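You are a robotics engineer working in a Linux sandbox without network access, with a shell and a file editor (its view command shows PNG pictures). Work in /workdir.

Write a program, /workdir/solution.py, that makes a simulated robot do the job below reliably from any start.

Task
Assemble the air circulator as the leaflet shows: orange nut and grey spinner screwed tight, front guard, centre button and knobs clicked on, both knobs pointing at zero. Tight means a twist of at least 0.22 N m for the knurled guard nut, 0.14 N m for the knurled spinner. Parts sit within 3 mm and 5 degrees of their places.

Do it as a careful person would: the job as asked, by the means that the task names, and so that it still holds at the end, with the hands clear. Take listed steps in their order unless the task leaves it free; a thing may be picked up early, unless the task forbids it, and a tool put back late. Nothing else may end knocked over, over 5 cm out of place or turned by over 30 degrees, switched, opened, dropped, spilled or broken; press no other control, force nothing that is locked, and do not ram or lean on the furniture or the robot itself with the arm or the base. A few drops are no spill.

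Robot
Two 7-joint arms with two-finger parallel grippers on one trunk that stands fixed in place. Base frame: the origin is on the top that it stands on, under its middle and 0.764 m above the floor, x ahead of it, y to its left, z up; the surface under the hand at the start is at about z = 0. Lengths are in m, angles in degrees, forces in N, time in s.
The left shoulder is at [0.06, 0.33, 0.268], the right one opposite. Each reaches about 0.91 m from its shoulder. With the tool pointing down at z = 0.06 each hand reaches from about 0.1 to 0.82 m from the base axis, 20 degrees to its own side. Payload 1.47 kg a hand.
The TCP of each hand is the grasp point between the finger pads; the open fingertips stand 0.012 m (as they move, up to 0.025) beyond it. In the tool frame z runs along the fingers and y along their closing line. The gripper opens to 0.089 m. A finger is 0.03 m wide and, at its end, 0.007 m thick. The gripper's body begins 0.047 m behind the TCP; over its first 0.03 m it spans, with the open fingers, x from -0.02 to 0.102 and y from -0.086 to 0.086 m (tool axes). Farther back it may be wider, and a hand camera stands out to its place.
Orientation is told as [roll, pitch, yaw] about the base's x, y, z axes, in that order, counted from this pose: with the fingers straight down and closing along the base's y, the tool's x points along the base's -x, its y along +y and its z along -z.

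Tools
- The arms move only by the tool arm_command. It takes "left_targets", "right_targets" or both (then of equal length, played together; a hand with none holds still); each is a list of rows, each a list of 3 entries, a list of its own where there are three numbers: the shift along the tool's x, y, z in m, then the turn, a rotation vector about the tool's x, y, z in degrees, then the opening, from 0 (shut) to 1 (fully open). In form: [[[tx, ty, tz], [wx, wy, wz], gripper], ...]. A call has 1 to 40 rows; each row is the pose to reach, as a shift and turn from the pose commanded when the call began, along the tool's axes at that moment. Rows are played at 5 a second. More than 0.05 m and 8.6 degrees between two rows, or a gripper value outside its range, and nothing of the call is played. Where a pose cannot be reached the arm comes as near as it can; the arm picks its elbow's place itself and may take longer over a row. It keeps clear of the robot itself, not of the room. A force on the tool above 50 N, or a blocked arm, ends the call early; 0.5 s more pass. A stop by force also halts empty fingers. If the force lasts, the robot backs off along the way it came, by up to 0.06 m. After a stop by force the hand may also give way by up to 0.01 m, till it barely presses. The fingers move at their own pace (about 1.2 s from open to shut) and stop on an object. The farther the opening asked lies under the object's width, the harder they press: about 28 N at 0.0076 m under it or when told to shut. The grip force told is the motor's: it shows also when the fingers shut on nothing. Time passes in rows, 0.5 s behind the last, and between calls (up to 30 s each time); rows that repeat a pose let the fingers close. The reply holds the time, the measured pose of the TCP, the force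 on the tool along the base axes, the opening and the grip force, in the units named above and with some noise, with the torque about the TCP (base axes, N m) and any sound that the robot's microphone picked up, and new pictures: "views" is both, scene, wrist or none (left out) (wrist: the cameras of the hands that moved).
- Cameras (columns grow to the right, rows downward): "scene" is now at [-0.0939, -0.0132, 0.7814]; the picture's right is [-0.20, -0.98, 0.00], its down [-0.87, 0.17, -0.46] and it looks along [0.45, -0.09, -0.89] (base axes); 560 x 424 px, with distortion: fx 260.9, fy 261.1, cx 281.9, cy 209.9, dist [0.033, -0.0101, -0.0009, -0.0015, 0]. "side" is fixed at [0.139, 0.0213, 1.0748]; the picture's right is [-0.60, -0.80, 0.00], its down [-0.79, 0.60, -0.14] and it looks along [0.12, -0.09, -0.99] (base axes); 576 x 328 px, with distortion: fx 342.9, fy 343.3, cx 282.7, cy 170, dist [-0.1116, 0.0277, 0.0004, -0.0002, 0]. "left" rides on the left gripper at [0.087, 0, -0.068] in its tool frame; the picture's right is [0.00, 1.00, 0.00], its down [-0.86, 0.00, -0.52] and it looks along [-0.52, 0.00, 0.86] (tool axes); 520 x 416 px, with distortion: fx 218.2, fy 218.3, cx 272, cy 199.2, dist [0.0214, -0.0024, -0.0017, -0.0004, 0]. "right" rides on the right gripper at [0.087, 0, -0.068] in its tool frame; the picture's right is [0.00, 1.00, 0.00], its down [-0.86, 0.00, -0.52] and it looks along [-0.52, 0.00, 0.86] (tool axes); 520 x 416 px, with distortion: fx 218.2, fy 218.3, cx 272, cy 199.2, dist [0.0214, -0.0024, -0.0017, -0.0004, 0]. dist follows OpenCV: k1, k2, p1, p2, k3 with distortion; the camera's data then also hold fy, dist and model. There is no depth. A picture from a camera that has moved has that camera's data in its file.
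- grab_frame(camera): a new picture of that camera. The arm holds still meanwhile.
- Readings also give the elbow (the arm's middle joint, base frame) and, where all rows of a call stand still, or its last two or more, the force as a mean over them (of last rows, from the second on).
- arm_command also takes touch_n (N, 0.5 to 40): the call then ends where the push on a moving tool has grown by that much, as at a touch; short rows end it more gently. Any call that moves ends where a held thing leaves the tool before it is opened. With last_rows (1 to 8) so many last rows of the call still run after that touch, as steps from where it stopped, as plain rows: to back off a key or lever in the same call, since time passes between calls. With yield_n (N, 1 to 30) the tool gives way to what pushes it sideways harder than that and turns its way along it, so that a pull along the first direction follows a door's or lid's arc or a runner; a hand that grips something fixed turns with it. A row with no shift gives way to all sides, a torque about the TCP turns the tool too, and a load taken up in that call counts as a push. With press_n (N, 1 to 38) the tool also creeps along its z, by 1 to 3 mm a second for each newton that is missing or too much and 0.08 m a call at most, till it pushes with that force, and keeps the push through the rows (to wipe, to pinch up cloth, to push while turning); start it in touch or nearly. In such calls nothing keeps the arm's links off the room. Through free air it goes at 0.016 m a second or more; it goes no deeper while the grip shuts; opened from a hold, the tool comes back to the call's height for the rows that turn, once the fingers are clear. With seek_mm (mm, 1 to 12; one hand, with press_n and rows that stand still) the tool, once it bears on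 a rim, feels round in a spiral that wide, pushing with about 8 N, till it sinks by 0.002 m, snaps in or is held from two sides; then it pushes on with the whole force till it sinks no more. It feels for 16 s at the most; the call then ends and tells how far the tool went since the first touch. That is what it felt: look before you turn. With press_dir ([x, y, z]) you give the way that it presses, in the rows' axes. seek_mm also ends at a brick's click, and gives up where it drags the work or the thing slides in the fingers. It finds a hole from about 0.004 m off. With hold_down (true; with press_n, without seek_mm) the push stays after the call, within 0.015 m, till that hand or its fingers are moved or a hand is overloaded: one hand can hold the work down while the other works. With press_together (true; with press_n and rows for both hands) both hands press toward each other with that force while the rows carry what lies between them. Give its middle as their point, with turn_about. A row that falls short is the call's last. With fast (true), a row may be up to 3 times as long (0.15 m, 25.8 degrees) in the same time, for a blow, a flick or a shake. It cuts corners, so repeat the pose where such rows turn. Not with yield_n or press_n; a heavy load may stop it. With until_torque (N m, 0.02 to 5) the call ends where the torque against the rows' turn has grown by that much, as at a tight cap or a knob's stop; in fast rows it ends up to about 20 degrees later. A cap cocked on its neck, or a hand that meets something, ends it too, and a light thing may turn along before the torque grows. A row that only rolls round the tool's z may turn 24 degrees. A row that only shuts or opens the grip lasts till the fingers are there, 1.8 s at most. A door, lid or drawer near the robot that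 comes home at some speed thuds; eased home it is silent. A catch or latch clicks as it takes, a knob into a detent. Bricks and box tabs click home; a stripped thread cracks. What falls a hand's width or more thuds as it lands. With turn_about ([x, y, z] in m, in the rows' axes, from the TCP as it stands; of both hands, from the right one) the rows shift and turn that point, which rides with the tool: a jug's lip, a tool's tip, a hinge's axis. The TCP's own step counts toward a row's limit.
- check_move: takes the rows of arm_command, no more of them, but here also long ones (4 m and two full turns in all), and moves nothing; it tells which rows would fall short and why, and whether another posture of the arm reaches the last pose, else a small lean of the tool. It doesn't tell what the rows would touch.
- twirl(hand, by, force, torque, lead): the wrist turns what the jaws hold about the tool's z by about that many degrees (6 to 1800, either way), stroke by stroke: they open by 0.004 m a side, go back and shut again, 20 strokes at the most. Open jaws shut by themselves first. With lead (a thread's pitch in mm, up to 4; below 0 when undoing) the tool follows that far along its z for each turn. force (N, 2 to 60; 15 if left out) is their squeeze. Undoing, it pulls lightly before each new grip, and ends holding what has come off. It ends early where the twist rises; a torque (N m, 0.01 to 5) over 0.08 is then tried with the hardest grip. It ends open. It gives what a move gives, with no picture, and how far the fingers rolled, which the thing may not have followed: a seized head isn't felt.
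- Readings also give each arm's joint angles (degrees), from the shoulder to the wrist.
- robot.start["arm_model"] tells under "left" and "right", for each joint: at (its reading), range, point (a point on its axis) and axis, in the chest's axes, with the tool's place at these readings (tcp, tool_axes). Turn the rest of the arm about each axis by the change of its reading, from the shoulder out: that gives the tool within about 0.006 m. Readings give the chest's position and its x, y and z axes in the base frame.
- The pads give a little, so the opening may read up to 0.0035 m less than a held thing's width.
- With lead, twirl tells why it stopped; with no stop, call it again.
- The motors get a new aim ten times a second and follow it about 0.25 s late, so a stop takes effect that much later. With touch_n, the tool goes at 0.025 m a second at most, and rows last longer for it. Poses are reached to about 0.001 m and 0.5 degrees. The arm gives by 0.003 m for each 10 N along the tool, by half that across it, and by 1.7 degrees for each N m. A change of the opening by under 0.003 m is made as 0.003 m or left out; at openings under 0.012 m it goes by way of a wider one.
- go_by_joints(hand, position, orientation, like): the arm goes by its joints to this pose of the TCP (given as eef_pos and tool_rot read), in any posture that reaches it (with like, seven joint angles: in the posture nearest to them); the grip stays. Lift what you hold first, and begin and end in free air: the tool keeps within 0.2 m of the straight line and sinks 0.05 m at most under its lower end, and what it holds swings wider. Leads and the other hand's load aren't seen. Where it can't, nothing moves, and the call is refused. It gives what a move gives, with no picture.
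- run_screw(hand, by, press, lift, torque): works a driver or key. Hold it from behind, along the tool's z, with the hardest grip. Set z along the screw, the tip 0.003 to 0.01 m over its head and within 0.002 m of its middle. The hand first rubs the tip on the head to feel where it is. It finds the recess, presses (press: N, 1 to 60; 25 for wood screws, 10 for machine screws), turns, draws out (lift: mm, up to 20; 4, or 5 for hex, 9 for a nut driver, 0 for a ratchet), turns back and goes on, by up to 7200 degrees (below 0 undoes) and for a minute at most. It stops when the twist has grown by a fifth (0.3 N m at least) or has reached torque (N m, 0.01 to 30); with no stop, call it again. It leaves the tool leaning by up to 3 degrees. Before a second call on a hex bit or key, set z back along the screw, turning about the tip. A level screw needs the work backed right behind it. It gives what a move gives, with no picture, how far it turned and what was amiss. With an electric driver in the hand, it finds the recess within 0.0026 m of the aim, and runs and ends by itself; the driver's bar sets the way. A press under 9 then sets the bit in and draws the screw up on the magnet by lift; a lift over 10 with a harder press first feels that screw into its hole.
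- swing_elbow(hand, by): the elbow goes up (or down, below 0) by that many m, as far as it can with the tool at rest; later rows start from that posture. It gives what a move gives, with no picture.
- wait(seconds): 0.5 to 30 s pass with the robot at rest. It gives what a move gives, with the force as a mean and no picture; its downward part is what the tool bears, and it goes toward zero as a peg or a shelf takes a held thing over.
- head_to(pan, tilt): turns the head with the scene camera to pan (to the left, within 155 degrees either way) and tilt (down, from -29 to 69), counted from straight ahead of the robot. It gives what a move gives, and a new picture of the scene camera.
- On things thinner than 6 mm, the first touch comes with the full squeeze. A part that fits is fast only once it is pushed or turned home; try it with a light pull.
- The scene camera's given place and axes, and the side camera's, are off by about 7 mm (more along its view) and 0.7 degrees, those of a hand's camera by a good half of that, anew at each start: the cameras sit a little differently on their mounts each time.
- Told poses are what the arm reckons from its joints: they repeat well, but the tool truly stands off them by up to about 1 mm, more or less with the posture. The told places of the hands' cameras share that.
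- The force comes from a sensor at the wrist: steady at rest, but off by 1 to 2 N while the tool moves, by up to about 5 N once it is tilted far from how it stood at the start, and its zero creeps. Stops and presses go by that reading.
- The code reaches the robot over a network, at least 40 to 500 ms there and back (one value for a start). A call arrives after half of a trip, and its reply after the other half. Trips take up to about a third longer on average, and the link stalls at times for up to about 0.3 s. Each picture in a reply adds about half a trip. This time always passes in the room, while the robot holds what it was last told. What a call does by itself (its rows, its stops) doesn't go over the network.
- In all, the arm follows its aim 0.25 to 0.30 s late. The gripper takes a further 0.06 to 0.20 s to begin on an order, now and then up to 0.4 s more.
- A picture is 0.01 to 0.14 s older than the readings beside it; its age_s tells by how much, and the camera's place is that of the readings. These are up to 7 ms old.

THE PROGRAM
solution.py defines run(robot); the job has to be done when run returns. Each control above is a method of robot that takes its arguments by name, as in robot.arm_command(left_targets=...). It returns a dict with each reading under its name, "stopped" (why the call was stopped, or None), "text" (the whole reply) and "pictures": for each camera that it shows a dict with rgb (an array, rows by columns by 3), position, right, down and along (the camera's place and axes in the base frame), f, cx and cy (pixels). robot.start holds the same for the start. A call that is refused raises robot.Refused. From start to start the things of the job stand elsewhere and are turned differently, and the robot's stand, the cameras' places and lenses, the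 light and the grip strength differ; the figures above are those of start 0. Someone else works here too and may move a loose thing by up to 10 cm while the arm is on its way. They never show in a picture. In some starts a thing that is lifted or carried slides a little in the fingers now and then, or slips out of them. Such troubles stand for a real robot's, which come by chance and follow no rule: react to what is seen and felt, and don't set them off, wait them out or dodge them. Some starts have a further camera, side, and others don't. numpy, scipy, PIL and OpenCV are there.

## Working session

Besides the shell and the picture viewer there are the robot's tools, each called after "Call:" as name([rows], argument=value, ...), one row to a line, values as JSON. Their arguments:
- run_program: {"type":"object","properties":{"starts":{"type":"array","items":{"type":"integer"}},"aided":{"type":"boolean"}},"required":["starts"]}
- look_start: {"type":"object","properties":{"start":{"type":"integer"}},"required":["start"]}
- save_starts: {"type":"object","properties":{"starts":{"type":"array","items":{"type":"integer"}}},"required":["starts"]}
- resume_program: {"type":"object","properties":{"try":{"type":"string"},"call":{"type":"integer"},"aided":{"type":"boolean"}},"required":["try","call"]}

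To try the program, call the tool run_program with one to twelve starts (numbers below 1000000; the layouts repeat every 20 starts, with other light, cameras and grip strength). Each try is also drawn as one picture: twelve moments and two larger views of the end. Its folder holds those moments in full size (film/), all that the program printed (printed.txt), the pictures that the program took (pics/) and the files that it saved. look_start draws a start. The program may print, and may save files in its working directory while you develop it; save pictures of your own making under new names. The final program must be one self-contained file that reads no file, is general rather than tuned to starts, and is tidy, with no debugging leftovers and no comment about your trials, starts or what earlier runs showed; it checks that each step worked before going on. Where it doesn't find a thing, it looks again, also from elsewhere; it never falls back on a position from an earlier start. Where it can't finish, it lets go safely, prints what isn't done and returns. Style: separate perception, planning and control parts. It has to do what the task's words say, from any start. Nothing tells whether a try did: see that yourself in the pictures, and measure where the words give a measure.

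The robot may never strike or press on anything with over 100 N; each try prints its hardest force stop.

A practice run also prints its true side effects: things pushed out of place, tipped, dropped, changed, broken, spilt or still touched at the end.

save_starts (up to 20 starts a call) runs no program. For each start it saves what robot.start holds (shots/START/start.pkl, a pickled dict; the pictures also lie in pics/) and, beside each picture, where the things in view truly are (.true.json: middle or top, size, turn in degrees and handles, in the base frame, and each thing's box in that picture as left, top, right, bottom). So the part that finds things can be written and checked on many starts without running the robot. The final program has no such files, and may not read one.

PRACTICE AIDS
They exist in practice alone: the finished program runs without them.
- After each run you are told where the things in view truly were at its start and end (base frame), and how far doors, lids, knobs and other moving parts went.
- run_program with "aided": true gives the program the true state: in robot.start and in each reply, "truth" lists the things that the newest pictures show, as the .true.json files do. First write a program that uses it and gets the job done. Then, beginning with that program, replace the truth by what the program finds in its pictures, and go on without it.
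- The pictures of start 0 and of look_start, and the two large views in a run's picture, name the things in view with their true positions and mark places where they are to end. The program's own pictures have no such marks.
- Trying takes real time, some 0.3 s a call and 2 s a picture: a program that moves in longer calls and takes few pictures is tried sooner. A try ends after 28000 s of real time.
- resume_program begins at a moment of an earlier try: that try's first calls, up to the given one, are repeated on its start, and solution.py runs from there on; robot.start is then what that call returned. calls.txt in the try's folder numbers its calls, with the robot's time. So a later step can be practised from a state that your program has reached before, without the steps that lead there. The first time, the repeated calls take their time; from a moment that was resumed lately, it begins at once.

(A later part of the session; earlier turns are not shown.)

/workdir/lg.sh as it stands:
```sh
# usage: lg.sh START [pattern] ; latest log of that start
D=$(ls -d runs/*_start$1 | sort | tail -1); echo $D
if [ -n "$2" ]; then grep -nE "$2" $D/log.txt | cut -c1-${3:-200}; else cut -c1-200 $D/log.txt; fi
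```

```bash
cd /workdir; cmp solution.py solution_074.py && echo final-in-place; for s in 713 715 711 708 705 709; do sh lg.sh $s | awk '/spinner was dropped/{f=1} f' | grep -E "FOUND|RELOC|PASS|>>>|close_on|lift|held est" | grep -v "grasp.close_on arm_co[2-9]" | cut -c1-175 | head -$([ $s = 713 -o $s = 715 ] && echo 44 || echo 22); echo "--- $s"; done
```

```text
final-in-place
>>> Mishap: the spinner was dropped on purpose.
        FOUND lost False astray True spinner [ 0.3601 -0.2493  0.1356] tilt 168 toward -59 q0.80 err [ 0.1 -1.3  1.6] true tilt 170
        PASS spinner [ 0.3192 -0.3546  0.029 ] right 340.0 0.005412847217900234
        RELOC spinner (np.float64(0.0), 'right lean 13.0 swing 0.0 tilt 180.0 open 0.055 pick 310 put 320 cost 22.9', array([ 0.3192, -0.3546,  0.009 ]))
 786.2 r spinner:grasp.close_on.feel arm_co8  [ 0.3684 -0.259   0.1614] h-50.4 l1.5 F[-0.7 -0.2  0.5] Mz-0.04 g0.0548 q3 1
 791.9 r spinner:relocate.grasp.close_on arm_co1  [ 0.367  -0.2607  0.1618] h-50.3 l1.5 F[-6.  -4.4  3.6] Mz0.06 g0.0312 q3 1
       look 070_spinner_grasp.pkl held est-true [-1.6412  0.3166  5.8705] tilt 174 yaw 135.7
 793.3 r spinner:relocate.lift.feel arm_co3  [ 0.3682 -0.2608  0.1633] h-50.2 l1.4 F[-1.4 -3.8  0.6] Mz0.02 g0.0308 q3 1 stopped in row 3 (right hand): the force on the tool c
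 794.1 r spinner:bring_back.relocate.lift arm_co1  [ 0.3681 -0.261   0.1631] h-50.1 l1.4 F[-4.1 -7.3  4.6] Mz0.09 g0.0299 q3 1
 795.0 r spinner:bring_back.relocate.lift arm_co1  [ 0.3679 -0.2615  0.1631] h-50.6 l1.4 F[-2.3 -8.3  5.9] Mz0.08 g0.0297 q3 1
 795.8 r spinner:bring_back.relocate.lift arm_co1  [ 0.3678 -0.2611  0.1627] h-50.2 l1.5 F[-0.5 -9.   6.2] Mz0.05 g0.0297 q3 1
 797.9 r spinner:relocate.lift.let_go arm_co1  [ 0.368  -0.2616  0.1619] h-50.3 l1.5 F[-0.7 -0.3  0.2] Mz-0.05 g0.0451 q3 1
 799.1 r spinner:relocate.lift.let_go arm_co3  [ 0.3656 -0.258   0.1985] h-50.3 l1.7 F[-0.8 -0.3  0.1] Mz-0.04 g0.0451 q3 1
 799.9 r spinner:relocate.lift.let_go arm_co1  [ 0.3681 -0.2617  0.2022] h-50.3 l1.8 F[-0.9 -0.5  0.1] Mz-0.05 g0.0451 q3 1
>>> Mishap: the spinner is caught.
        FOUND lost False astray True spinner [ 0.3568 -0.2459  0.1336] tilt 170 toward -62 q0.77 err [ 0.8 -0.9  0.6] true tilt 173
        RELOC spinner None
>>> Moving the rotor to get at the spinner.
        RELOC rotor (np.float64(0.0), 'right lean 0.0 swing 0.0 tilt 0.0 open 0.060 pick 20 put 40 cost 0.0', array([ 0.3889, -0.0089,  0.009 ]))
 850.9 r rotor:grasp.close_on.feel arm_co8  [ 0.404  -0.1986  0.1615] h19.8 l-0.1 F[-0.8 -0.3  0.1] Mz-0.03 g0.0596 q3 0
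 852.9 r rotor:relocate.grasp.close_on arm_co1  [ 0.4033 -0.1969  0.1618] h20.0 l-0.2 F[-0.6  2.6  0.2] Mz-0.03 g0.04 q3 0
       look 077_rotor_grasp.pkl held est-true [1.5469 1.2583 0.9112] tilt 1 yaw 60.0
 854.2 r rotor:relocate.lift.feel arm_co3  [ 0.4035 -0.1975  0.1674] h20.0 l-0.3 F[-0.1  2.6 -1.2] Mz-0.04 g0.04 q3 0
 855.1 r rotor:bring_back.relocate.lift arm_co1  [ 0.4035 -0.1971  0.1626] h20.0 l-0.2 F[-0.9  2.4  0.6] Mz-0.04 g0.04 q3 0
 856.1 r rotor:bring_back.relocate.lift arm_co2  [ 0.4032 -0.1978  0.2111] h20.0 l0.3 F[-0.9 -0.7 -0.3] Mz-0.03 g0.04 q3 1
        FOUND lost False astray False rotor [ 0.3886 -0.0107  0.022 ] tilt 0 toward 0 q0.91 err [ 4.6  2.3 -0. ] true tilt 0
        FOUND lost False astray True spinner [ 0.3581 -0.2387  0.1135] tilt 175 toward 20 q0.83 err [2.1 0.3 1.5] true tilt 180
        PASS spinner [ 0.2213 -0.1336  0.029 ] right 30.0 0.010497911237277432
        RELOC spinner (np.float64(0.0), 'right lean 26.0 swing 0.0 tilt 180.0 open 0.055 pick 300 put 80 cost 20.0', array([ 0.2213, -0.1336,  0.009 ]))
 944.9 r spinner:grasp.close_on.feel arm_co8  [ 0.3614 -0.2431  0.1381] h-60.0 l25.0 F[-1.4 -0.6  0.5] Mz-0.14 g0.0548 q3 4
 950.6 r spinner:relocate.grasp.close_on arm_co1  [ 0.361  -0.243   0.1391] h-59.1 l25.1 F[-4.1 -1.2  3.6] Mz0.39 g0.0312 q3 4
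       look 090_spinner_grasp.pkl held est-true [-0.2514 -2.5706  3.835 ] tilt 176 yaw 112.9
 951.9 r spinner:relocate.lift.feel arm_co3  [ 0.3603 -0.2419  0.1392] h-59.2 l25.1 F[-4.8  1.6  0.9] Mz0.12 g0.0308 q3 4 stopped in row 3 (right hand): the force on the tool 
 952.7 r spinner:bring_back.relocate.lift arm_co1  [ 0.3612 -0.2424  0.1393] h-59.1 l25.2 F[-5.5  2.8  2.3] Mz0.16 g0.0308 q3 4
 954.8 r spinner:relocate.lift.let_go arm_co1  [ 0.3605 -0.2422  0.1393] h-59.0 l25.0 F[-0.9 -0.8  0.3] Mz-0.13 g0.0455 q3 4
 956.0 r spinner:relocate.lift.let_go arm_co3  [ 0.3629 -0.2437  0.179 ] h-60.1 l25.1 F[-1.  -0.7  0.1] Mz-0.13 g0.0455 q3 4
>>> Mishap: the spinner is caught.
        FOUND lost False astray True spinner [ 0.3597 -0.2347  0.1133] tilt 173 toward -110 q0.85 err [ 0.7 -0.7  1.3] true tilt 180
        PASS spinner [ 0.3093 -0.3445  0.029 ] right 0.0 0.0002739815596098205
        RELOC spinner (np.float64(0.0), 'right lean 0.0 swing 0.0 tilt 180.0 open 0.055 pick 310 put 0 cost 17.1', array([ 0.3093, -0.3445,  0.009 ]))
1001.3 r spinner:grasp.close_on.feel arm_co8  [ 0.3592 -0.2338  0.1329] h-50.1 l-3.4 F[-0.9 -0.3  0.1] Mz-0.03 g0.0548 q3 2
1007.0 r spinner:relocate.grasp.close_on arm_co1  [ 0.3583 -0.2351  0.1331] h-50.5 l-3.6 F[-3.4 -4.6  2.2] Mz-0.2 g0.0323 q3 2
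       look 097_spinner_grasp.pkl held est-true [-1.7   -0.1    0.912] tilt 180 yaw 119.5
1008.2 r spinner:relocate.lift.feel arm_co3  [ 0.3595 -0.2359  0.1337] h-50.4 l-3.7 F[ 0.2 -4.8  0.8] Mz-0.14 g0.0323 q3 2 stopped in row 3 (right hand): the force on the tool
--- 713
>>> Mishap: the spinner was dropped on purpose.
        FOUND lost False astray True spinner [ 0.3135 -0.1277  0.1147] tilt 168 toward -21 q0.82 err [0.5 0.3 2.7] true tilt 180
        RELOC spinner None
>>> Moving the rotor to get at the spinner.
        RELOC rotor (np.float64(0.0), 'right lean 0.0 swing 0.0 tilt 0.0 open 0.060 pick 30 put 50 cost 0.0', array([0.3599, 0.0559, 0.009 ]))
 903.9 r rotor:grasp.close_on.feel arm_co8  [ 0.3755 -0.1339  0.1614] h30.0 l-0.0 F[0.1 0.5 0.2] Mz0.0 g0.06 q3 1
 905.6 r rotor:relocate.grasp.close_on arm_co1  [ 0.3762 -0.1345  0.1619] h29.9 l-0.1 F[ 1.  -2.1  0.6] Mz0.0 g0.0385 q3 1
       look 073_rotor_grasp.pkl held est-true [-0.6083  0.0757  0.0112] tilt 0 yaw 74.9
 907.6 r rotor:relocate.lift.feel arm_co3  [ 0.3764 -0.1345  0.1628] h30.0 l-0.1 F[0.2 0.2 0.1] Mz0.0 g0.0385 q3 1 stopped in row 3 (right hand): the force on the tool changed
 909.5 r rotor:relocate.lift.let_go arm_co1  [ 0.3758 -0.1337  0.1626] h30.0 l-0.1 F[-0.1  0.6  0. ] Mz0.0 g0.056 q3 1
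 911.1 r rotor:relocate.lift.let_go arm_co3  [ 0.375  -0.1342  0.2022] h30.0 l-0.1 F[0.  0.5 0.1] Mz0.0 g0.056 q3 1
>>> Mishap: the rotor is caught.
        FOUND lost False astray True rotor [ 0.3754 -0.1348  0.131 ] tilt 0 toward 0 q0.00 err [3.4 0.2 0. ] true tilt 0
        RELOC rotor (np.float64(0.0), 'right lean 0.0 swing 0.0 tilt 0.0 open 0.060 pick 60 put 50 cost 0.0', array([0.3599, 0.0559, 0.009 ]))
 963.9 r rotor:grasp.close_on.feel arm_co8  [ 0.3752 -0.1346  0.1619] h60.3 l0.2 F[-0.2  0.2  0. ] Mz0.01 g0.06 q3 0
 965.9 r rotor:relocate.grasp.close_on arm_co1  [ 0.3759 -0.1346  0.1616] h60.4 l-0.2 F[ 2.1 -0.5  1. ] Mz0.0 g0.0387 q3 0
       look 080_rotor_grasp.pkl held est-true [-0.9083 -0.0243  0.7112] tilt 1 yaw 105.4
 967.7 r rotor:relocate.lift.feel arm_co3  [ 0.3758 -0.1347  0.1616] h60.4 l-0.1 F[ 0.8 -0.1  0.4] Mz0.0 g0.0387 q3 0 stopped in row 2 (right hand): the force on the tool chan
 969.2 r rotor:relocate.lift.let_go arm_co1  [ 0.3758 -0.1347  0.1615] h60.4 l-0.1 F[-0.1  0.3  0.1] Mz0.0 g0.056 q3 0
 970.8 r rotor:relocate.lift.let_go arm_co3  [ 0.3755 -0.1345  0.202 ] h60.4 l-0.4 F[-0.1  0.4  0. ] Mz0.0 g0.056 q3 1
>>> Mishap: the rotor is caught.
        FOUND lost False astray True rotor [ 0.3752 -0.1348  0.131 ] tilt 0 toward 0 q0.00 err [3.2 0.2 0. ] true tilt 0
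        RELOC rotor (np.float64(0.0), 'right lean 0.0 swing 0.0 tilt 0.0 open 0.060 pick 0 put 50 cost 0.0', array([0.3599, 0.0559, 0.009 ]))
1025.2 r rotor:grasp.close_on.feel arm_co8  [ 0.3754 -0.1346  0.1624] h0.1 l0.1 F[-0.1  0.4  0.1] Mz0.01 g0.06 q3 2
1027.2 r rotor:relocate.grasp.close_on arm_co1  [ 0.3755 -0.1345  0.1627] h-0.2 l-0.0 F[-0.1  0.4  0.4] Mz0.0 g0.0385 q3 2
       look 087_rotor_grasp.pkl held est-true [-1.3083  0.0757  0.8112] tilt 0 yaw 44.8
1029.2 r rotor:relocate.lift.feel arm_co3  [ 0.3756 -0.1345  0.1686] h-0.2 l-0.0 F[ 0.2  0.2 -0.2] Mz0.02 g0.0385 q3 2
1030.4 r rotor:bring_back.relocate.lift arm_co1  [ 0.3755 -0.1347  0.1628] h-0.2 l-0.0 F[ 0.3  0.4 -0.2] Mz0.02 g0.0385 q3 2
1031.7 r rotor:bring_back.relocate.lift arm_co2  [ 0.375  -0.1352  0.2118] h-0.2 l0.1 F[-0.1  0.2 -0.3] Mz0.0 g0.0385 q3 3
        FOUND lost False astray False rotor [0.3595 0.0565 0.022 ] tilt 0 toward 0 q0.93 err [ 1.5  3.5 -0. ] true tilt 0
        PASS spinner [ 0.2435 -0.0005  0.029 ] right 60.0 1.905587355691877e-05
        RELOC spinner (np.float64(0.0), 'right lean 0.0 swing 0.0 tilt 180.0 open 0.055 pick 110 put 60 cost 18.2', array([ 0.2435, -0.0005,  0.009 ]))
1097.0 r spinner:grasp.close_on.feel arm_co8  [ 0.3099 -0.1159  0.1334] h109.9 l7.8 F[-0.4  0.1  0.4] Mz0.01 g0.0548 q3 -2
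1103.0 r spinner:relocate.grasp.close_on arm_co1  [ 0.3074 -0.1169  0.1339] h109.3 l8.3 F[-6.6 -3.8  4.8] Mz-0.32 g0.0352 q3 -2
       look 094_spinner_grasp.pkl held est-true [-3.2996  1.6603  1.712 ] tilt 179 yaw -92.7
1104.9 r spinner:relocate.lift.feel arm_co3  [ 0.3081 -0.1186  0.1343] h109.2 l8.4 F[-1.4 -4.7  3.1] Mz-0.23 g0.0352 q3 -2 stopped in row 3 (right hand): the force on the tool
1106.1 r spinner:bring_back.relocate.lift arm_co1  [ 0.3082 -0.1169  0.1349] h109.7 l8.4 F[-4.4 -7.8  7.8] Mz-0.23 g0.0348 q3 -2
1107.2 r spinner:bring_back.relocate.lift arm_co1  [ 0.3083 -0.1167  0.1353] h109.2 l7.9 F[-2.2 -8.3  8.6] Mz-0.17 g0.0348 q3 -2
1108.3 r spinner:bring_back.relocate.lift arm_co1  [ 0.308  -0.1164  0.1345] h109.3 l8.5 F[-1.  -8.8 10. ] Mz-0.16 g0.0345 q3 -1
1110.2 r spinner:relocate.lift.let_go arm_co1  [ 0.3076 -0.116   0.1342] h109.5 l8.5 F[-0.3 -0.1  0.3] Mz0.0 g0.046 q3 -1
1111.9 r spinner:relocate.lift.let_go arm_co3  [ 0.3076 -0.1139  0.1719] h110.0 l8.0 F[ 0.1 -0.3  0.2] Mz0.0 g0.046 q3 -1
1113.0 r spinner:relocate.lift.let_go arm_co1  [ 0.307  -0.1166  0.1737] h109.1 l8.7 F[0.2 0.1 0.6] Mz0.0 g0.046 q3 -1
>>> Mishap: the spinner is caught.
        FOUND lost False astray True spinner [ 0.3144 -0.1299  0.1131] tilt 175 toward 104 q0.85 err [-0.6  0.1  1.1] true tilt 180
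--- 715
>>> Mishap: the spinner was dropped on purpose.
        FOUND lost False astray True spinner [ 0.314  -0.1608  0.1608] tilt 31 toward 156 q0.73 err [-1.   2.2  1.8] true tilt 0
        RELOC spinner (np.float64(0.0), 'right lean 0.0 swing 0.0 tilt 0.0 open 0.055 pick 340 put 50 cost 0.1', array([0.3675, 0.0115, 0.009 ]))
 775.1 r spinner:grasp.close_on.feel arm_co8  [ 0.3041 -0.1576  0.1784] h-20.0 l-30.7 F[-1.1 -1.   0.2] Mz0.12 g0.0544 q3 -7
 776.5 r spinner:relocate.grasp.close_on arm_co1  [ 0.304  -0.1579  0.1784] h-20.0 l-30.8 F[-1.4 -2.3  0.5] Mz0.09 g0.0301 q3 -7
       look 074_spinner_grasp.pkl held est-true [-11.      5.1    -0.788] tilt 0 yaw 137.0
 777.9 r spinner:relocate.lift.feel arm_co3  [ 0.304  -0.1577  0.1784] h-20.0 l-30.7 F[-1.3 -1.2  0.1] Mz0.12 g0.0301 q3 -7 stopped in row 2 (right hand): the force on the too
 779.1 r spinner:relocate.lift.let_go arm_co1  [ 0.304  -0.1577  0.1784] h-20.0 l-30.7 F[-1.1 -1.   0.2] Mz0.11 g0.0461 q3 -7
 780.4 r spinner:relocate.lift.let_go arm_co3  [ 0.3035 -0.1569  0.2185] h-20.0 l-30.7 F[-0.9 -1.1  0.1] Mz0.11 g0.0461 q3 -6
>>> Mishap: the spinner is caught.
        FOUND lost False astray True spinner [ 0.3142 -0.1605  0.1606] tilt 21 toward 141 q0.75 err [-0.8  1.5  1.6] true tilt 0
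        RELOC spinner (np.float64(0.0), 'right lean 0.0 swing 0.0 tilt 0.0 open 0.055 pick 320 put 50 cost 0.1', array([0.3675, 0.0115, 0.009 ]))
 825.8 r spinner:grasp.close_on.feel arm_co8  [ 0.3082 -0.1563  0.1791] h-40.1 l-20.8 F[-0.8 -0.7 -0.5] Mz0.07 g0.0547 q3 -2
 827.3 r spinner:relocate.grasp.close_on arm_co1  [ 0.3083 -0.156   0.1794] h-40.1 l-20.8 F[-0.4  0.3 -0.3] Mz0.05 g0.0295 q3 -2
       look 081_spinner_grasp.pkl held est-true [-6.7    6.     0.212] tilt 0 yaw 116.9
 828.6 r spinner:relocate.lift.feel arm_co3  [ 0.3085 -0.1567  0.1794] h-40.1 l-20.8 F[-0.3 -2.8 -0.1] Mz0.04 g0.0295 q3 -2 stopped in row 2 (right hand): the force on the too
 829.9 r spinner:relocate.lift.let_go arm_co1  [ 0.3084 -0.1558  0.179 ] h-40.1 l-20.8 F[-0.9 -0.8 -0.5] Mz0.08 g0.0461 q3 -2
 831.2 r spinner:relocate.lift.let_go arm_co3  [ 0.3085 -0.1558  0.2194] h-40.0 l-20.5 F[-0.5 -1.1 -0.2] Mz0.07 g0.0461 q3 -1
>>> Mishap: the spinner is caught.
        FOUND lost False astray True spinner [ 0.3144 -0.1622  0.1608] tilt 26 toward 178 q0.72 err [-0.6  0.8  1.8] true tilt 0
        RELOC spinner (np.float64(0.0), 'right lean 0.0 swing 0.0 tilt 0.0 open 0.055 pick 10 put 50 cost 0.1', array([0.3675, 0.0115, 0.009 ]))
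 874.5 r spinner:grasp.close_on.feel arm_co8  [ 0.3066 -0.1634  0.1797] h10.1 l-25.7 F[-1.  -0.8  0.4] Mz0.05 g0.0547 q3 -2
--- 711
>>> Mishap: the spinner was dropped on purpose.
        FOUND lost False astray True spinner [ 0.3268 -0.0748  0.1609] tilt 32 toward -49 q0.77 err [-0.2 -1.8  1.9] true tilt 0
        RELOC spinner (np.float64(0.0), 'right lean 0.0 swing 0.0 tilt 0.0 open 0.055 pick 130 put 70 cost 0.2', array([0.2155, 0.0715, 0.009 ]))
 759.4 r spinner:grasp.close_on.feel arm_co8  [ 0.3343 -0.0832  0.1783] h130.1 l-31.9 F[ 0.7 -0.2 -0.3] Mz0.02 g0.0549 q3 4
 760.8 r spinner:relocate.grasp.close_on arm_co1  [ 0.3348 -0.0832  0.1787] h130.0 l-31.6 F[1.4 0.1 0.5] Mz0.03 g0.03 q3 4
       look 070_spinner_grasp.pkl held est-true [  7.8   -10.2    -0.488] tilt 0 yaw 130.0
 761.9 r spinner:relocate.lift.feel arm_co3  [ 0.3348 -0.0833  0.1787] h130.0 l-31.6 F[ 0.7 -0.7  0. ] Mz0.02 g0.03 q3 4 stopped in row 2 (right hand): the force on the tool c
 763.1 r spinner:relocate.lift.let_go arm_co1  [ 0.3345 -0.0832  0.1785] h130.0 l-31.9 F[ 0.8  0.1 -0.4] Mz0.06 g0.0459 q3 4
 764.3 r spinner:relocate.lift.let_go arm_co3  [ 0.334  -0.0833  0.2186] h129.8 l-31.7 F[ 0.7  0.  -0.5] Mz0.05 g0.0459 q3 3
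>>> Mishap: the spinner is caught.
        FOUND lost False astray True spinner [ 0.3263 -0.075   0.1614] tilt 29 toward -57 q0.78 err [ 0.3 -2.   2.4] true tilt 0
        RELOC spinner (np.float64(0.0), 'left lean 0.0 swing 0.0 tilt 0.0 open 0.055 pick 300 put 260 cost 0.1', array([0.2155, 0.0715, 0.009 ]))
 832.4 l spinner:grasp.close_on.feel arm_co8  [ 0.3314 -0.0847  0.1788] h-60.0 l28.8 F[-0.5 -0.7 -0.3] Mz-0.04 g0.0549 q3 1
 833.8 l spinner:relocate.grasp.close_on arm_co1  [ 0.3323 -0.0841  0.1788] h-60.0 l28.7 F[ 2.1 -1.1 -0.2] Mz-0.09 g0.0297 q3 1
       look 077_spinner_grasp.pkl held est-true [  6.3   -11.1    -0.388] tilt 0 yaw -60.0
 835.1 l spinner:relocate.lift.feel arm_co3  [ 0.3321 -0.0836  0.1788] h-60.1 l28.9 F[-1.1  1.4  0. ] Mz-0.03 g0.0297 q3 1 stopped in row 3 (left hand): the force on the tool 
 836.5 l spinner:relocate.lift.let_go arm_co1  [ 0.3313 -0.0849  0.1788] h-60.1 l28.9 F[-0.4 -0.4 -0.6] Mz-0.02 g0.0453 q3 1
 837.7 l spinner:relocate.lift.let_go arm_co3  [ 0.3312 -0.0836  0.219 ] h-60.0 l28.7 F[-0.8 -0.7 -0.1] Mz-0.06 g0.0453 q3 1
>>> Mishap: the spinner is caught.
        FOUND lost False astray True spinner [ 0.3254 -0.0727  0.159 ] tilt 0 toward 0 q0.00 err [-0.6  0.3  0. ] true tilt 0
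        RELOC spinner (np.float64(0.6), 'left lean 0.0 swing 0.0 tilt 0.0 open 0.055 pick 300 put 180 cost 0.5', array([0.4655, 0.0415, 0.009 ]))
 919.9 l spinner:grasp.close_on.feel arm_co8  [ 0.3252 -0.073   0.1791] h-60.0 l-0.0 F[ 0.2 -0.2  0.5] Mz0.01 g0.0552 q3 19
--- 708
>>> Mishap: the spinner was dropped on purpose.
        FOUND lost False astray True spinner [0.3624 0.0415 0.16  ] tilt 46 toward 42 q0.81 err [2.4 0.5 1. ] true tilt 0
        RELOC spinner (np.float64(15.2), 'left lean 0.0 swing 0.0 tilt 90.0 open 0.055 pick 40 put 290 cost 15.2', array([ 0.2236, -0.0806,  0.009 ]))
1087.6 l spinner:grasp.close_on.feel arm_co8  [0.3548 0.0348 0.1709] h39.9 l-44.5 F[ 0.1 -0.3  0.3] Mz0.04 g0.0547 q3 5
1089.2 l spinner:relocate.grasp.close_on arm_co1  [0.3545 0.035  0.1708] h39.9 l-44.5 F[ 0.  -0.4  0.5] Mz0.05 g0.038 q3 5
>>> Mishap: the fingers did not close on the spinner.
        FOUND lost False astray True spinner [0.3591 0.0403 0.1616] tilt 18 toward 155 q0.82 err [-0.9 -0.7  2.6] true tilt 0
        RELOC spinner (np.float64(0.0), 'left lean 0.0 swing 0.0 tilt 0.0 open 0.055 pick 330 put 340 cost 0.0', array([0.4274, 0.2068, 0.009 ]))
1358.7 l spinner:grasp.close_on.feel arm_co8  [0.3538 0.0436 0.181 ] h-30.0 l-18.2 F[-0.1  0.  -0.2] Mz0.0 g0.0552 q3 2
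1360.5 l spinner:relocate.grasp.close_on arm_co1  [0.3546 0.0442 0.1813] h-30.1 l-17.9 F[0.6 2.3 0.6] Mz0.05 g0.0297 q3 2
       look 113_spinner_grasp.pkl held est-true [-5.4    3.2    2.112] tilt 0 yaw -82.1
1362.1 l spinner:relocate.lift.feel arm_co3  [0.3546 0.0443 0.1813] h-30.2 l-17.9 F[0.1 0.8 0.1] Mz0.03 g0.0297 q3 2 stopped in row 2 (left hand): the force on the tool change
1363.5 l spinner:relocate.lift.let_go arm_co1  [0.3546 0.0434 0.1812] h-30.1 l-17.9 F[-0.1 -0.1  0.1] Mz0.0 g0.0455 q3 2
1364.8 l spinner:relocate.lift.let_go arm_co3  [0.3536 0.0431 0.2215] h-30.2 l-18.0 F[-0.1 -0.2  0. ] Mz0.01 g0.0455 q3 2
>>> Mishap: the spinner is caught.
        FOUND lost False astray True spinner [0.3644 0.0392 0.1595] tilt 39 toward -29 q0.66 err [ 4.4 -1.8  0.5] true tilt 0
        RELOC spinner (np.float64(0.0), 'left lean 0.0 swing 0.0 tilt 0.0 open 0.055 pick 350 put 340 cost 0.7', array([0.2772, 0.1987, 0.009 ]))
1621.2 l spinner:grasp.close_on.feel arm_co8  [0.3769 0.037  0.176 ] h-10.2 l37.7 F[ 0.1 -0.2  0. ] Mz-0.02 g0.0547 q3 3
1622.8 l spinner:relocate.grasp.close_on arm_co1  [0.3775 0.0377 0.1758] h-10.2 l37.9 F[-0.1  2.4  0.5] Mz-0.06 g0.0297 q3 3
       look 136_spinner_grasp.pkl held est-true [16.5   -3.3   -3.388] tilt 0 yaw -62.2
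1624.5 l spinner:relocate.lift.feel arm_co3  [0.3776 0.0372 0.1758] h-10.2 l37.7 F[ 0.9  0.  -0.1] Mz-0.05 g0.0297 q3 3 stopped in row 3 (left hand): the force on the tool cha
1625.8 l spinner:relocate.lift.let_go arm_co1  [0.3772 0.037  0.1758] h-10.2 l37.7 F[ 0.  -0.2 -0.1] Mz-0.02 g0.0453 q3 3
--- 705
>>> Mishap: the spinner was dropped on purpose.
        FOUND lost False astray True spinner [0.3103 0.0677 0.1591] tilt 45 toward -39 q0.66 err [ 1.3 -2.3  0.1] true tilt 0
        RELOC spinner (np.float64(0.0), 'right lean 0.0 swing 0.0 tilt 0.0 open 0.055 pick 140 put 70 cost 1.2', array([0.3095, 0.2495, 0.009 ]))
 954.7 r spinner:grasp.close_on.feel arm_co8  [0.3212 0.0585 0.1728] h140.0 l-44.1 F[-0.1 -0.5  0.4] Mz-0.08 g0.0547 q3 7
 956.1 r spinner:relocate.grasp.close_on arm_co1  [0.3224 0.059  0.173 ] h139.9 l-44.0 F[1.7 1.9 0.3] Mz-0.09 g0.03 q3 7
       look 086_spinner_grasp.pkl held est-true [ 13.4   -11.     -6.188] tilt 0 yaw 86.9
 957.4 r spinner:relocate.lift.feel arm_co3  [0.3222 0.0582 0.1735] h139.9 l-43.9 F[ 1.5 -2.4  0.2] Mz-0.04 g0.03 q3 7 stopped in row 2 (right hand): the force on the tool cha
 958.7 r spinner:relocate.lift.let_go arm_co1  [0.3213 0.0582 0.1734] h139.9 l-44.3 F[ 0.4 -0.3  0.3] Mz-0.01 g0.0461 q3 7
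 960.0 r spinner:relocate.lift.let_go arm_co3  [0.3213 0.0584 0.2129] h139.9 l-44.3 F[ 0.1 -0.6  0. ] Mz-0.06 g0.0461 q3 7
>>> Mishap: the spinner is caught.
        FOUND lost False astray True spinner [0.3103 0.066  0.1592] tilt 41 toward -44 q0.67 err [ 1.3 -3.   0.2] true tilt 0
        RELOC spinner (np.float64(0.0), 'left lean 0.0 swing 0.0 tilt 0.0 open 0.055 pick 290 put 340 cost 1.2', array([0.3095, 0.2495, 0.009 ]))
1221.4 l spinner:grasp.close_on.feel arm_co8  [0.3144 0.0544 0.1752] h-70.0 l37.9 F[1.2 0.2 1. ] Mz0.13 g0.0547 q3 3
1222.8 l spinner:relocate.grasp.close_on arm_co1  [0.3143 0.0545 0.1751] h-70.0 l37.9 F[1.2 0.2 1.2] Mz0.13 g0.0295 q3 3
       look 109_spinner_grasp.pkl held est-true [  5.3   -14.5    -4.088] tilt 0 yaw -125.0
1224.3 l spinner:relocate.lift.feel arm_co3  [0.3144 0.0547 0.1807] h-70.0 l37.8 F[1.2 0.2 0.9] Mz0.12 g0.0295 q3 3
1225.2 l spinner:bring_back.relocate.lift arm_co1  [0.3147 0.0544 0.1751] h-70.1 l37.8 F[ 2.8 -0.6 -0.4] Mz0.1 g0.0295 q3 3
1226.3 l spinner:bring_back.relocate.lift arm_co2  [0.3133 0.0539 0.2008] h-69.6 l38.0 F[1.1 0.4 0.2] Mz0.12 g0.0295 q3 4
        FOUND lost False astray False spinner [0.3157 0.2428 0.019 ] tilt 0 toward 0 q0.99 err [-1.3 -1.2  0. ] true tilt 0
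1297.2 l spinner:grasp.close_on.feel arm_co8  [0.3157 0.2428 0.0391] h-10.0 l-0.0 F[ 0.1 -0.6  0.2] Mz0.02 g0.0547 q3 1
1298.9 l spinner:mount.grasp.close_on arm_co1  [0.3156 0.2429 0.0392] h-10.0 l-0.0 F[ 0.1 -0.8  0.5] Mz0.02 g0.0288 q3 1
       look 119_spinner_grasp.pkl held est-true [-0.8561 -0.0196  0.0005] tilt 0 yaw -96.0
--- 709
```

```bash
cd /workdir; ls; cmp solution.py solution_074.py && echo same; wc -l src/*.py; cat mk.sh
```

```text
__pycache__
ctl0.py
data
data_cal.pkl
dev
e1.py
e2.py
final.py
fl.sh
geo.py
kin.py
lg.sh
lib0.py
mk.sh
mont.py
pics
runs
shots
solution.py
solution_067.py
solution_074.py
src
src_049
src_052
src_067
src_071
src_074
start0
t1.py
tl.sh
truth.py
v
same
    88 src/10_geometry.py
    44 src/15_gripper.py
   196 src/20_kit.py
    93 src/30_view.py
   135 src/31_search.py
    99 src/32_fit.py
   100 src/34_stray.py
    87 src/40_kinematics.py
   181 src/42_scene.py
   380 src/44_planner.py
   194 src/50_hand.py
   261 src/52_workplace.py
   398 src/60_job.py
  2256 total
cat src/*.py > final.py; if [ "$1" = final ]; then cp final.py solution.py; else cat final.py dev/hooks.py > solution.py; fi; python -m py_compile solution.py && wc -l final.py
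```

```bash
cd /workdir; cat src/60_job.py
```

```text
# ---------------------------------------------------------------------------------------------
# The job
# ---------------------------------------------------------------------------------------------

class Moved(Trouble):
    """A part is not where the plan had it, but its new place is known."""
    patience = 20


class Stuck(Trouble):
    """A part cannot be got back."""
    patience = 1


class Assembly:
    """Takes the parts from the board and fastens them on the stand, in the leaflet's order."""

    # Where a part is tried on its place, as distances and angles from the hand's heading.
    TRIALS = [(0.0, 0)] + [(0.002, angle) for angle in (0, 180, 60, 240, 120, 300)] + [
        (0.004, angle) for angle in (0, 180, 36, 216, 144, 324, 72, 252, 108, 288)]

    def __init__(self, robot):
        self.place = Workplace(robot)
        self.scene, self.planner = self.place.scene, self.place.planner
        self.faults = []

    def run(self):
        """Works through the items; after a mishap it finds out how things stand and goes on from there."""
        self.place.prepare()
        troubles, shaken = Counter(), False
        while loose := self.scene.loose():
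            try:
                if shaken:
                    self.free(self.place.working)
                    shaken = False
                self.advance(loose)
            except Trouble as trouble:
                print(f"Mishap: {trouble}.")
                troubles.update([str(trouble), type(trouble)])
                if troubles[str(trouble)] > trouble.patience or troubles[Knock] > 2:
                    return
                if not isinstance(trouble, Moved):
                    shaken = True
                    self.doubt()
                if not isinstance(trouble, (Moved, Slip)):
                    self.scene.snags.append(self.place.working.pose)

    def doubt(self):
        """Notes that the item in work may no longer be where it was, unless the hand still holds it."""
        hand, item = self.place.working, self.scene.held
        if item is not None and not item.mounted and hand.grip is None:
            item.place, item.lost = hand.dropped_at or item.place, True
            hand.dropped_at = None

    def advance(self, loose):
        """Takes the next step: gets back an item that went astray, or else mounts the one that is due."""
        at_hand = loose[:1] + [item for item in loose[1:] if not item.put_off]
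        for item in at_hand:
            if item.lost or item.astray:
                self.retrieve(item)
                return
        if loose[0].part is REAR_GUARD:
            for later in at_hand[1:]:
                self.make_handy(later)
        item, plan = loose[0], self.make_handy(loose[0])
        self.scene.held = item
        if plan is None:
            item.astray = True
            raise Trouble(f"no hand can bring the {item.part.name} to the stand")
        if item.face_down:
            self.turn_over(item, plan)
        else:
            self.mount(item, plan)

    def retrieve(self, item):
        """Finds an item, and brings it to the board or turns it upright if it needs that.

        Where that cannot be done, the item next to it is moved aside, or else it is put off till it is due.
        """
        self.scene.held = item
        if item.lost:
            self.place.find(item)
        if not item.lost and not item.astray:
            return
        item.moves += 1
        if not item.lost and item.moves <= 14 and self.bring_back(item):
            return
        blocker = self.scene.blocker(item)
        if blocker is None or item.moves > 14:
            fate = "nowhere to be seen" if item.lost else "out of reach"
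            item.lost = item.put_off = True
            raise Stuck(f"the {item.part.name} is {fate}")
        print(f"Moving the {blocker.part.name} to get at the {item.part.name}.")
        blocker.place, blocker.lost = self.scene.where(blocker), not blocker.mounted
        blocker.mounted, blocker.astray = False, True
        self.retrieve(blocker)
        item.lost, item.put_off = True, False

    def bring_back(self, item):
        """Takes a stray item a step nearer to standing upright on the board; tells whether there is such a step."""
        if plan := self.planner.passing(item, item.place):
            self.turn_over(item, plan)
        elif option := self.planner.relocation(item):
            self.relocate(item, *option[1:])
        else:
            return False
        item.lost, item.astray = True, False
        return True

    def withdraw(self):
        """Sets down what is held, and takes the hands away."""
        hand = self.place.working
        with suppress(Trouble):
            self.free(hand)
        with suppress(Trouble):
            if hand.grip is not None:
                self.lower(hand, self.scene.held)
        for hand in self.place.hands:
            with suppress(Trouble):
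                self.place.park(hand)

    def free(self, hand):
        """Leaves the hand empty and in free air, whatever it was doing."""
        hand.ease()
        if hand.grip is not None:
            item = self.scene.held
            option = self.planner.setting_down(hand.arm, hand.grip, item)
            if option is None:
                self.lower(hand, item)
            else:
                self.put_down(hand, item, *option)
            item.lost = item.astray or option is None
            return
        if not hand.opening:
            hand.open(hand.gap + 0.010)
        if abs(hand.pose.lean) > 5.0 and hand.position[2] < 0.2:
            hand.move(self.planner.way_out(hand.pose, *self.place.outfit(hand)))

    def make_handy(self, item):
        """Moves an item that lies awkwardly to a better spot; returns the plan to mount it."""
        for _ in range(3):
            plan = self.planner.mounting(item)
            if plan is not None and (plan.cost < 2.5 or self.scene.on_socket(item)):
                break
            option = self.planner.relocation(item)
            if option is None or plan is not None and option[0] > plan.cost - 0.7:
                break
            self.relocate(item, *option[1:])
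        return plan

    def relocate(self, item, plan, spot):
        hand = self.grasp(item, plan)
        if self.lift(hand, item):
            self.put_down(hand, item, spot, plan.put_heading)

    def turn_over(self, item, plan):
        """Passes an item to the other hand, which takes it by its far end and sets it down."""
        part, giver, taker = item.part, self.grasp(item, plan), self.place.idle
        self.lift(giver, item)
        self.place.travel(giver, self.planner.meeting(giver.arm, giver.grip))
        grip = Grip.shared(part)
        pose = self.planner.meeting(taker.arm, grip)
        taker.open(part.opening)
        self.place.travel(taker, pose.backed(0.15))
        taker.move(pose.backed(0.025))
        taker.feel(pose, pose.axes[:, 2])
        taker.shut()
        keeper, leaver = (taker, giver) if abs(taker.gap - part.width) < 0.004 else (giver, taker)
        leaver.open(part.opening)
        leaver.move(leaver.pose.backed(0.15))
        keeper.grip, item.place = keeper.grip or grip, Place(keeper.position)
        self.free(self.place.use(keeper.arm))
        item.lost = True
        if keeper is giver:
            raise Trouble(f"the other hand did not get hold of the {part.name}")

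    def grasp(self, item, plan):
        """Brings a hand to an item, follows it by eye where it lies in plain view, and grips it; returns the hand."""
        hand, part, planned = self.place.use(plan.arm), item.part, item.place
        self.scene.held = item
        hand.open(min(plan.opening, hand.opening))
        self.place.travel(hand, plan.grip.pose_on(planned, plan.pick_heading).backed(0.10))
        hand.open(plan.opening)
        for looks in range(0 if item.astray or self.scene.on_socket(item) and part is not KNOB else 6):
            before, item.place = item.place, self.place.locate(hand, item)
            if (level_distance(item.place.position, planned.position) > 0.008
                    or abs(wrap(item.place.yaw - planned.yaw)) > 12.0):
                raise Moved(f"the {part.name} has moved")
            if looks and level_distance(item.place.position, before.position) < 0.0015:
                break
            hand.move(plan.grip.pose_on(item.place, plan.pick_heading).backed(0.035))
        self.close_on(hand, item, plan.grip, plan.pick_heading)
        return hand

    def close_on(self, hand, item, grip, heading):
        part, pose = item.part, grip.pose_on(item.place, heading)
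        hand.move(pose.backed(0.035))
        touched = hand.feel(pose, pose.axes[:, 2], step=0.004)
        if hand.miss(pose) > (0.002 if touched and not item.astray else 0.007):
            raise Trouble(f"the fingers did not get down to the {part.name}")
        if touched:
            hand.move(hand.pose.backed(0.001), within=0.0007)
        hand.shut()
        if not max(0.001, part.width - 0.004) < hand.gap < part.width + (0.007 if item.astray else 0.004):
            raise Trouble(f"the fingers did not close on the {part.name}")
        hand.grip = grip if item.astray else grip.taken(hand.pose, item.place)

    def lift(self, hand, item):
        """Takes the grasped item up; lets it go instead where a light pull shows that it is fast on the stand."""
        part, start = item.part, hand.pose
        if (item.astray or self.scene.on_socket(item)) and hand.holds_fast():
            self.let_go(hand, part)
            if item.astray:
                raise Trouble(f"the {part.name} is caught")
            return False
        foot = at_height(item.place.position, item.place.to_base(part.hull())[:, 2].min())
        on_shaft = foot[2] > 0.06 and level_distance(foot, self.scene.stand.position) < part.radius + 0.01
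        free = self.scene.target(item, part.meets)[2] if on_shaft or self.scene.on_socket(item) else 0.0
        hand.move(start.shifted((max(free - foot[2], 0.0) + 0.012) * UP))
        hand.move(self.planner.way_out(hand.pose, *self.place.outfit(hand)))
        item.place = hand.grip.place(hand.pose)
        return True

    def let_go(self, hand, part):
        hand.ease()
        hand.open(part.width + 0.016)
        hand.move(hand.pose.shifted(0.04 * UP), step=0.015)

    def put_down(self, hand, item, spot, heading):
        pose = hand.grip.pose(spot, heading)
        self.place.travel(hand, pose.shifted(0.015 * UP))
        hand.feel(pose.shifted(-0.005 * UP))
        place = hand.grip.place(hand.pose)
        item.place = item.part.laid(at_height(place.position, spot[2]), hand.grip.settles, heading, place.yaw)
        self.let_go(hand, item.part)

    def lower(self, hand, item):
        """Sets what is held down on whatever lies under it."""
        for _ in range(3):
            if hand.feel(hand.pose.at(max(hand.position[2] - 0.15, 0.01)), step=0.004):
                break
        item.place = hand.grip.place(hand.pose)
        self.let_go(hand, item.part)

    def mount(self, item, plan):
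        part, hand = item.part, self.place.use(plan.arm)
        self.place.travel(hand, plan.grip.pose(self.scene.target(item, max(part.meets + 0.04, 0.16)), plan.put_heading))
        self.place.inspect_stand(hand)
        self.grasp(item, plan)
        if self.lift(hand, item):
            heading = self.scene.stand.yaw - hand.grip.turn if part is KNOB else plan.put_heading
            self.place.travel(hand, hand.grip.pose(self.scene.target(item, part.meets + 0.014), heading))
            if part not in (KNOB, REAR_GUARD, FRONT_GUARD):
                self.place.inspect_stand(hand)
            self.put_on(hand, item, heading)
            item.place = Place(self.scene.target(item, part.rests))
            if part.click_top:
                self.click(hand, item, plan.grip)
            elif part.lies_loose:
                self.let_go(hand, part)
        if part.lead:
            self.screw(hand, item)
        if part is KNOB and abs(self.pointer_error(hand, item)) > 5.0:
            self.faults.append("a knob is fast but does not point at zero")
        hand.move(hand.pose.at(max(hand.position[2], 0.2)))
        if part.lies_loose and not self.place.shows_seated(hand.look(), item):
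            raise Trouble(f"the {part.name} is not on its place")
        item.mounted = True
        with suppress(Trouble):
            self.place.inspect_stand(hand)

    def put_on(self, hand, item, heading):
        """Lowers the held part till it rests on its place, feeling round for the way in.

        It may have slid in the fingers, so a first touch beside the way in tells the height to get below.
        """
        part = item.part
        deepest = hand.grip.pose(self.scene.target(item, part.rests - 0.009), heading)

        def touch(distance, angle):
            goal = deepest.shifted(distance * unit(heading + angle))
            hand.move(goal.at(hand.position[2] - 0.005))
            if not hand.feel(goal):
                raise Trouble(f"the {part.name} met nothing where its place should be")
            return hand.position[2]

        hand.sounds, item.turns = "", 0.0
        rim = touch(0.0055, 90.0)
        for trial in self.TRIALS:
            hand.move(hand.pose.at(max(hand.position[2], rim) + 0.010))
            rim = max(rim, touch(*trial))
            hand.settle(3.0 if part.rim_grip else 7.0)
            if hand.position[2] < min(rim - 0.004, deepest.position[2] + 0.02):
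                return
            hand.ease()
        raise Trouble(f"the {part.name} does not go onto its place")

    def click(self, hand, item, grip):
        """Pushes a part home: first in the grip, then from above with the shut fingers."""
        part = item.part
        clicked = hand.press_till_click(np.arange(10.0, part.grip_push + 1.0, 7.0))
        self.let_go(hand, part)
        if clicked:
            return
        if part is KNOB:
            self.aim(hand, item, grip)
        push = self.planner.push(hand.arm, item, hand.pose.heading)
        if push is None:
            raise Trouble(f"the fingers cannot get at the {part.name} to push it")
        hand.shut()
        self.place.travel(hand, push.shifted(0.010 * UP))
        hand.bear_on(push)
        clicked = hand.press_till_click((17.0, 24.0, 31.0, 38.0), beyond=3)
        hand.move(hand.pose.shifted(0.03 * UP))
        if not clicked:
            raise Trouble(f"the {part.name} did not click")

    def pointer_error(self, hand, item):
        """Looks at the knob under the hand; tells how far it would have to turn to point at zero."""
        hand.move(hand.pose.at(0.17))
        item.place = self.place.locate(hand, item)
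        self.place.inspect_stand(hand)
        return wrap(self.scene.stand.yaw - item.place.yaw)

    def aim(self, hand, item, grip):
        """Turns a knob that sits loose on its pin to zero; once it has clicked, it turns no more."""
        pose = hand.pose
        for tolerance in np.linspace(1.4, 2.4, 6):
            error = self.pointer_error(hand, item)
            if not self.scene.on_socket(item) or abs(error) > 25.0:
                break
            if abs(error) < tolerance:
                return
            self.place.travel(hand, pose)
            self.close_on(hand, item, grip, pose.heading)
            hand.move(hand.grip.pose(hand.grip.place(hand.pose).position, hand.pose.heading + error), within=0.0007)
            self.let_go(hand, KNOB)
        raise Trouble("the knob does not sit on its pin pointing at zero")

    def screw(self, hand, item):
        """Runs a nut down its thread and tightens it; one that binds on the way is undone."""
        part, tight = item.part, False
        needed = 1000.0 * (part.rests - part.seat) / part.lead
        level = Grip.nominal(part, 0.0, 0.0).pose(self.scene.target(item, part.seat + 0.0025), 0.0).position[2]
        hand.ease()
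        hand.open(part.width + 0.012)
        for _ in range(int(needed) + 7):
            hand.move(Pose(at_height(hand.position, level), hand.pose.heading), within=0.001)
            turns, stiff = hand.twirl(1.0, part.lead, 0.07)
            item.turns += turns
            tight = stiff and self.tighten(hand, item)
            if tight:
                break
        if item.turns < needed - 2.5:
            hand.twirl(-item.turns - 2.0, -part.lead, part.twist)
            hand.open(part.width + 0.016)
            item.turns = 0.0
            raise Trouble(f"the {part.name} binds on its thread")
        if not tight:
            hand.shut()
            if not hand.holds_fast():    # only one of its ends takes the thread
                item.place, item.astray = part.turned_over(Place(self.scene.target(item, part.seat))), True
            self.let_go(hand, part)
            raise Trouble(f"the {part.name} does not get tight")
        hand.move(hand.pose.shifted(0.04 * UP), step=0.015)

    def tighten(self, hand, item):
        """Turns a nut on in small steps, with a push that keeps the stand still; tells whether it got tight.

        It is tight at the full twist, or where it bears most of that again and again.
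        """
        part, shares, tight = item.part, [], False
        for pose in hand.arm.path(hand.pose, Pose(hand.position, hand.arm.azimuth(hand.position) + 30.0), turn=160.0):
            hand.move(pose)
        zero = hand.twist()
        hand.shut()
        hand.press(6.0)
        while not tight and len(shares) < 40:
            hand.play([(np.zeros(3), np.array([0.0, 0.0, 2.0]))] * 2)
            item.turns += 2.0 / 360.0
            shares.append((hand.twist() - zero) / part.twist)
            tight = shares[-1] > 1.0 or sum(share > 0.8 for share in shares) > 6
        hand.ease()
        hand.open(part.width + 0.016)
        return tight


def run(robot):
    assembly = Assembly(robot)
    try:
        assembly.run()
    except Trouble as trouble:
        print(f"Stopped: {trouble}.")
    assembly.withdraw()
    undone = assembly.faults + [f"the {item.part.name} is not mounted" for item in assembly.scene.loose()]
    print(f"Not done: {'; '.join(undone)}." if undone else "The air circulator is assembled.")
```

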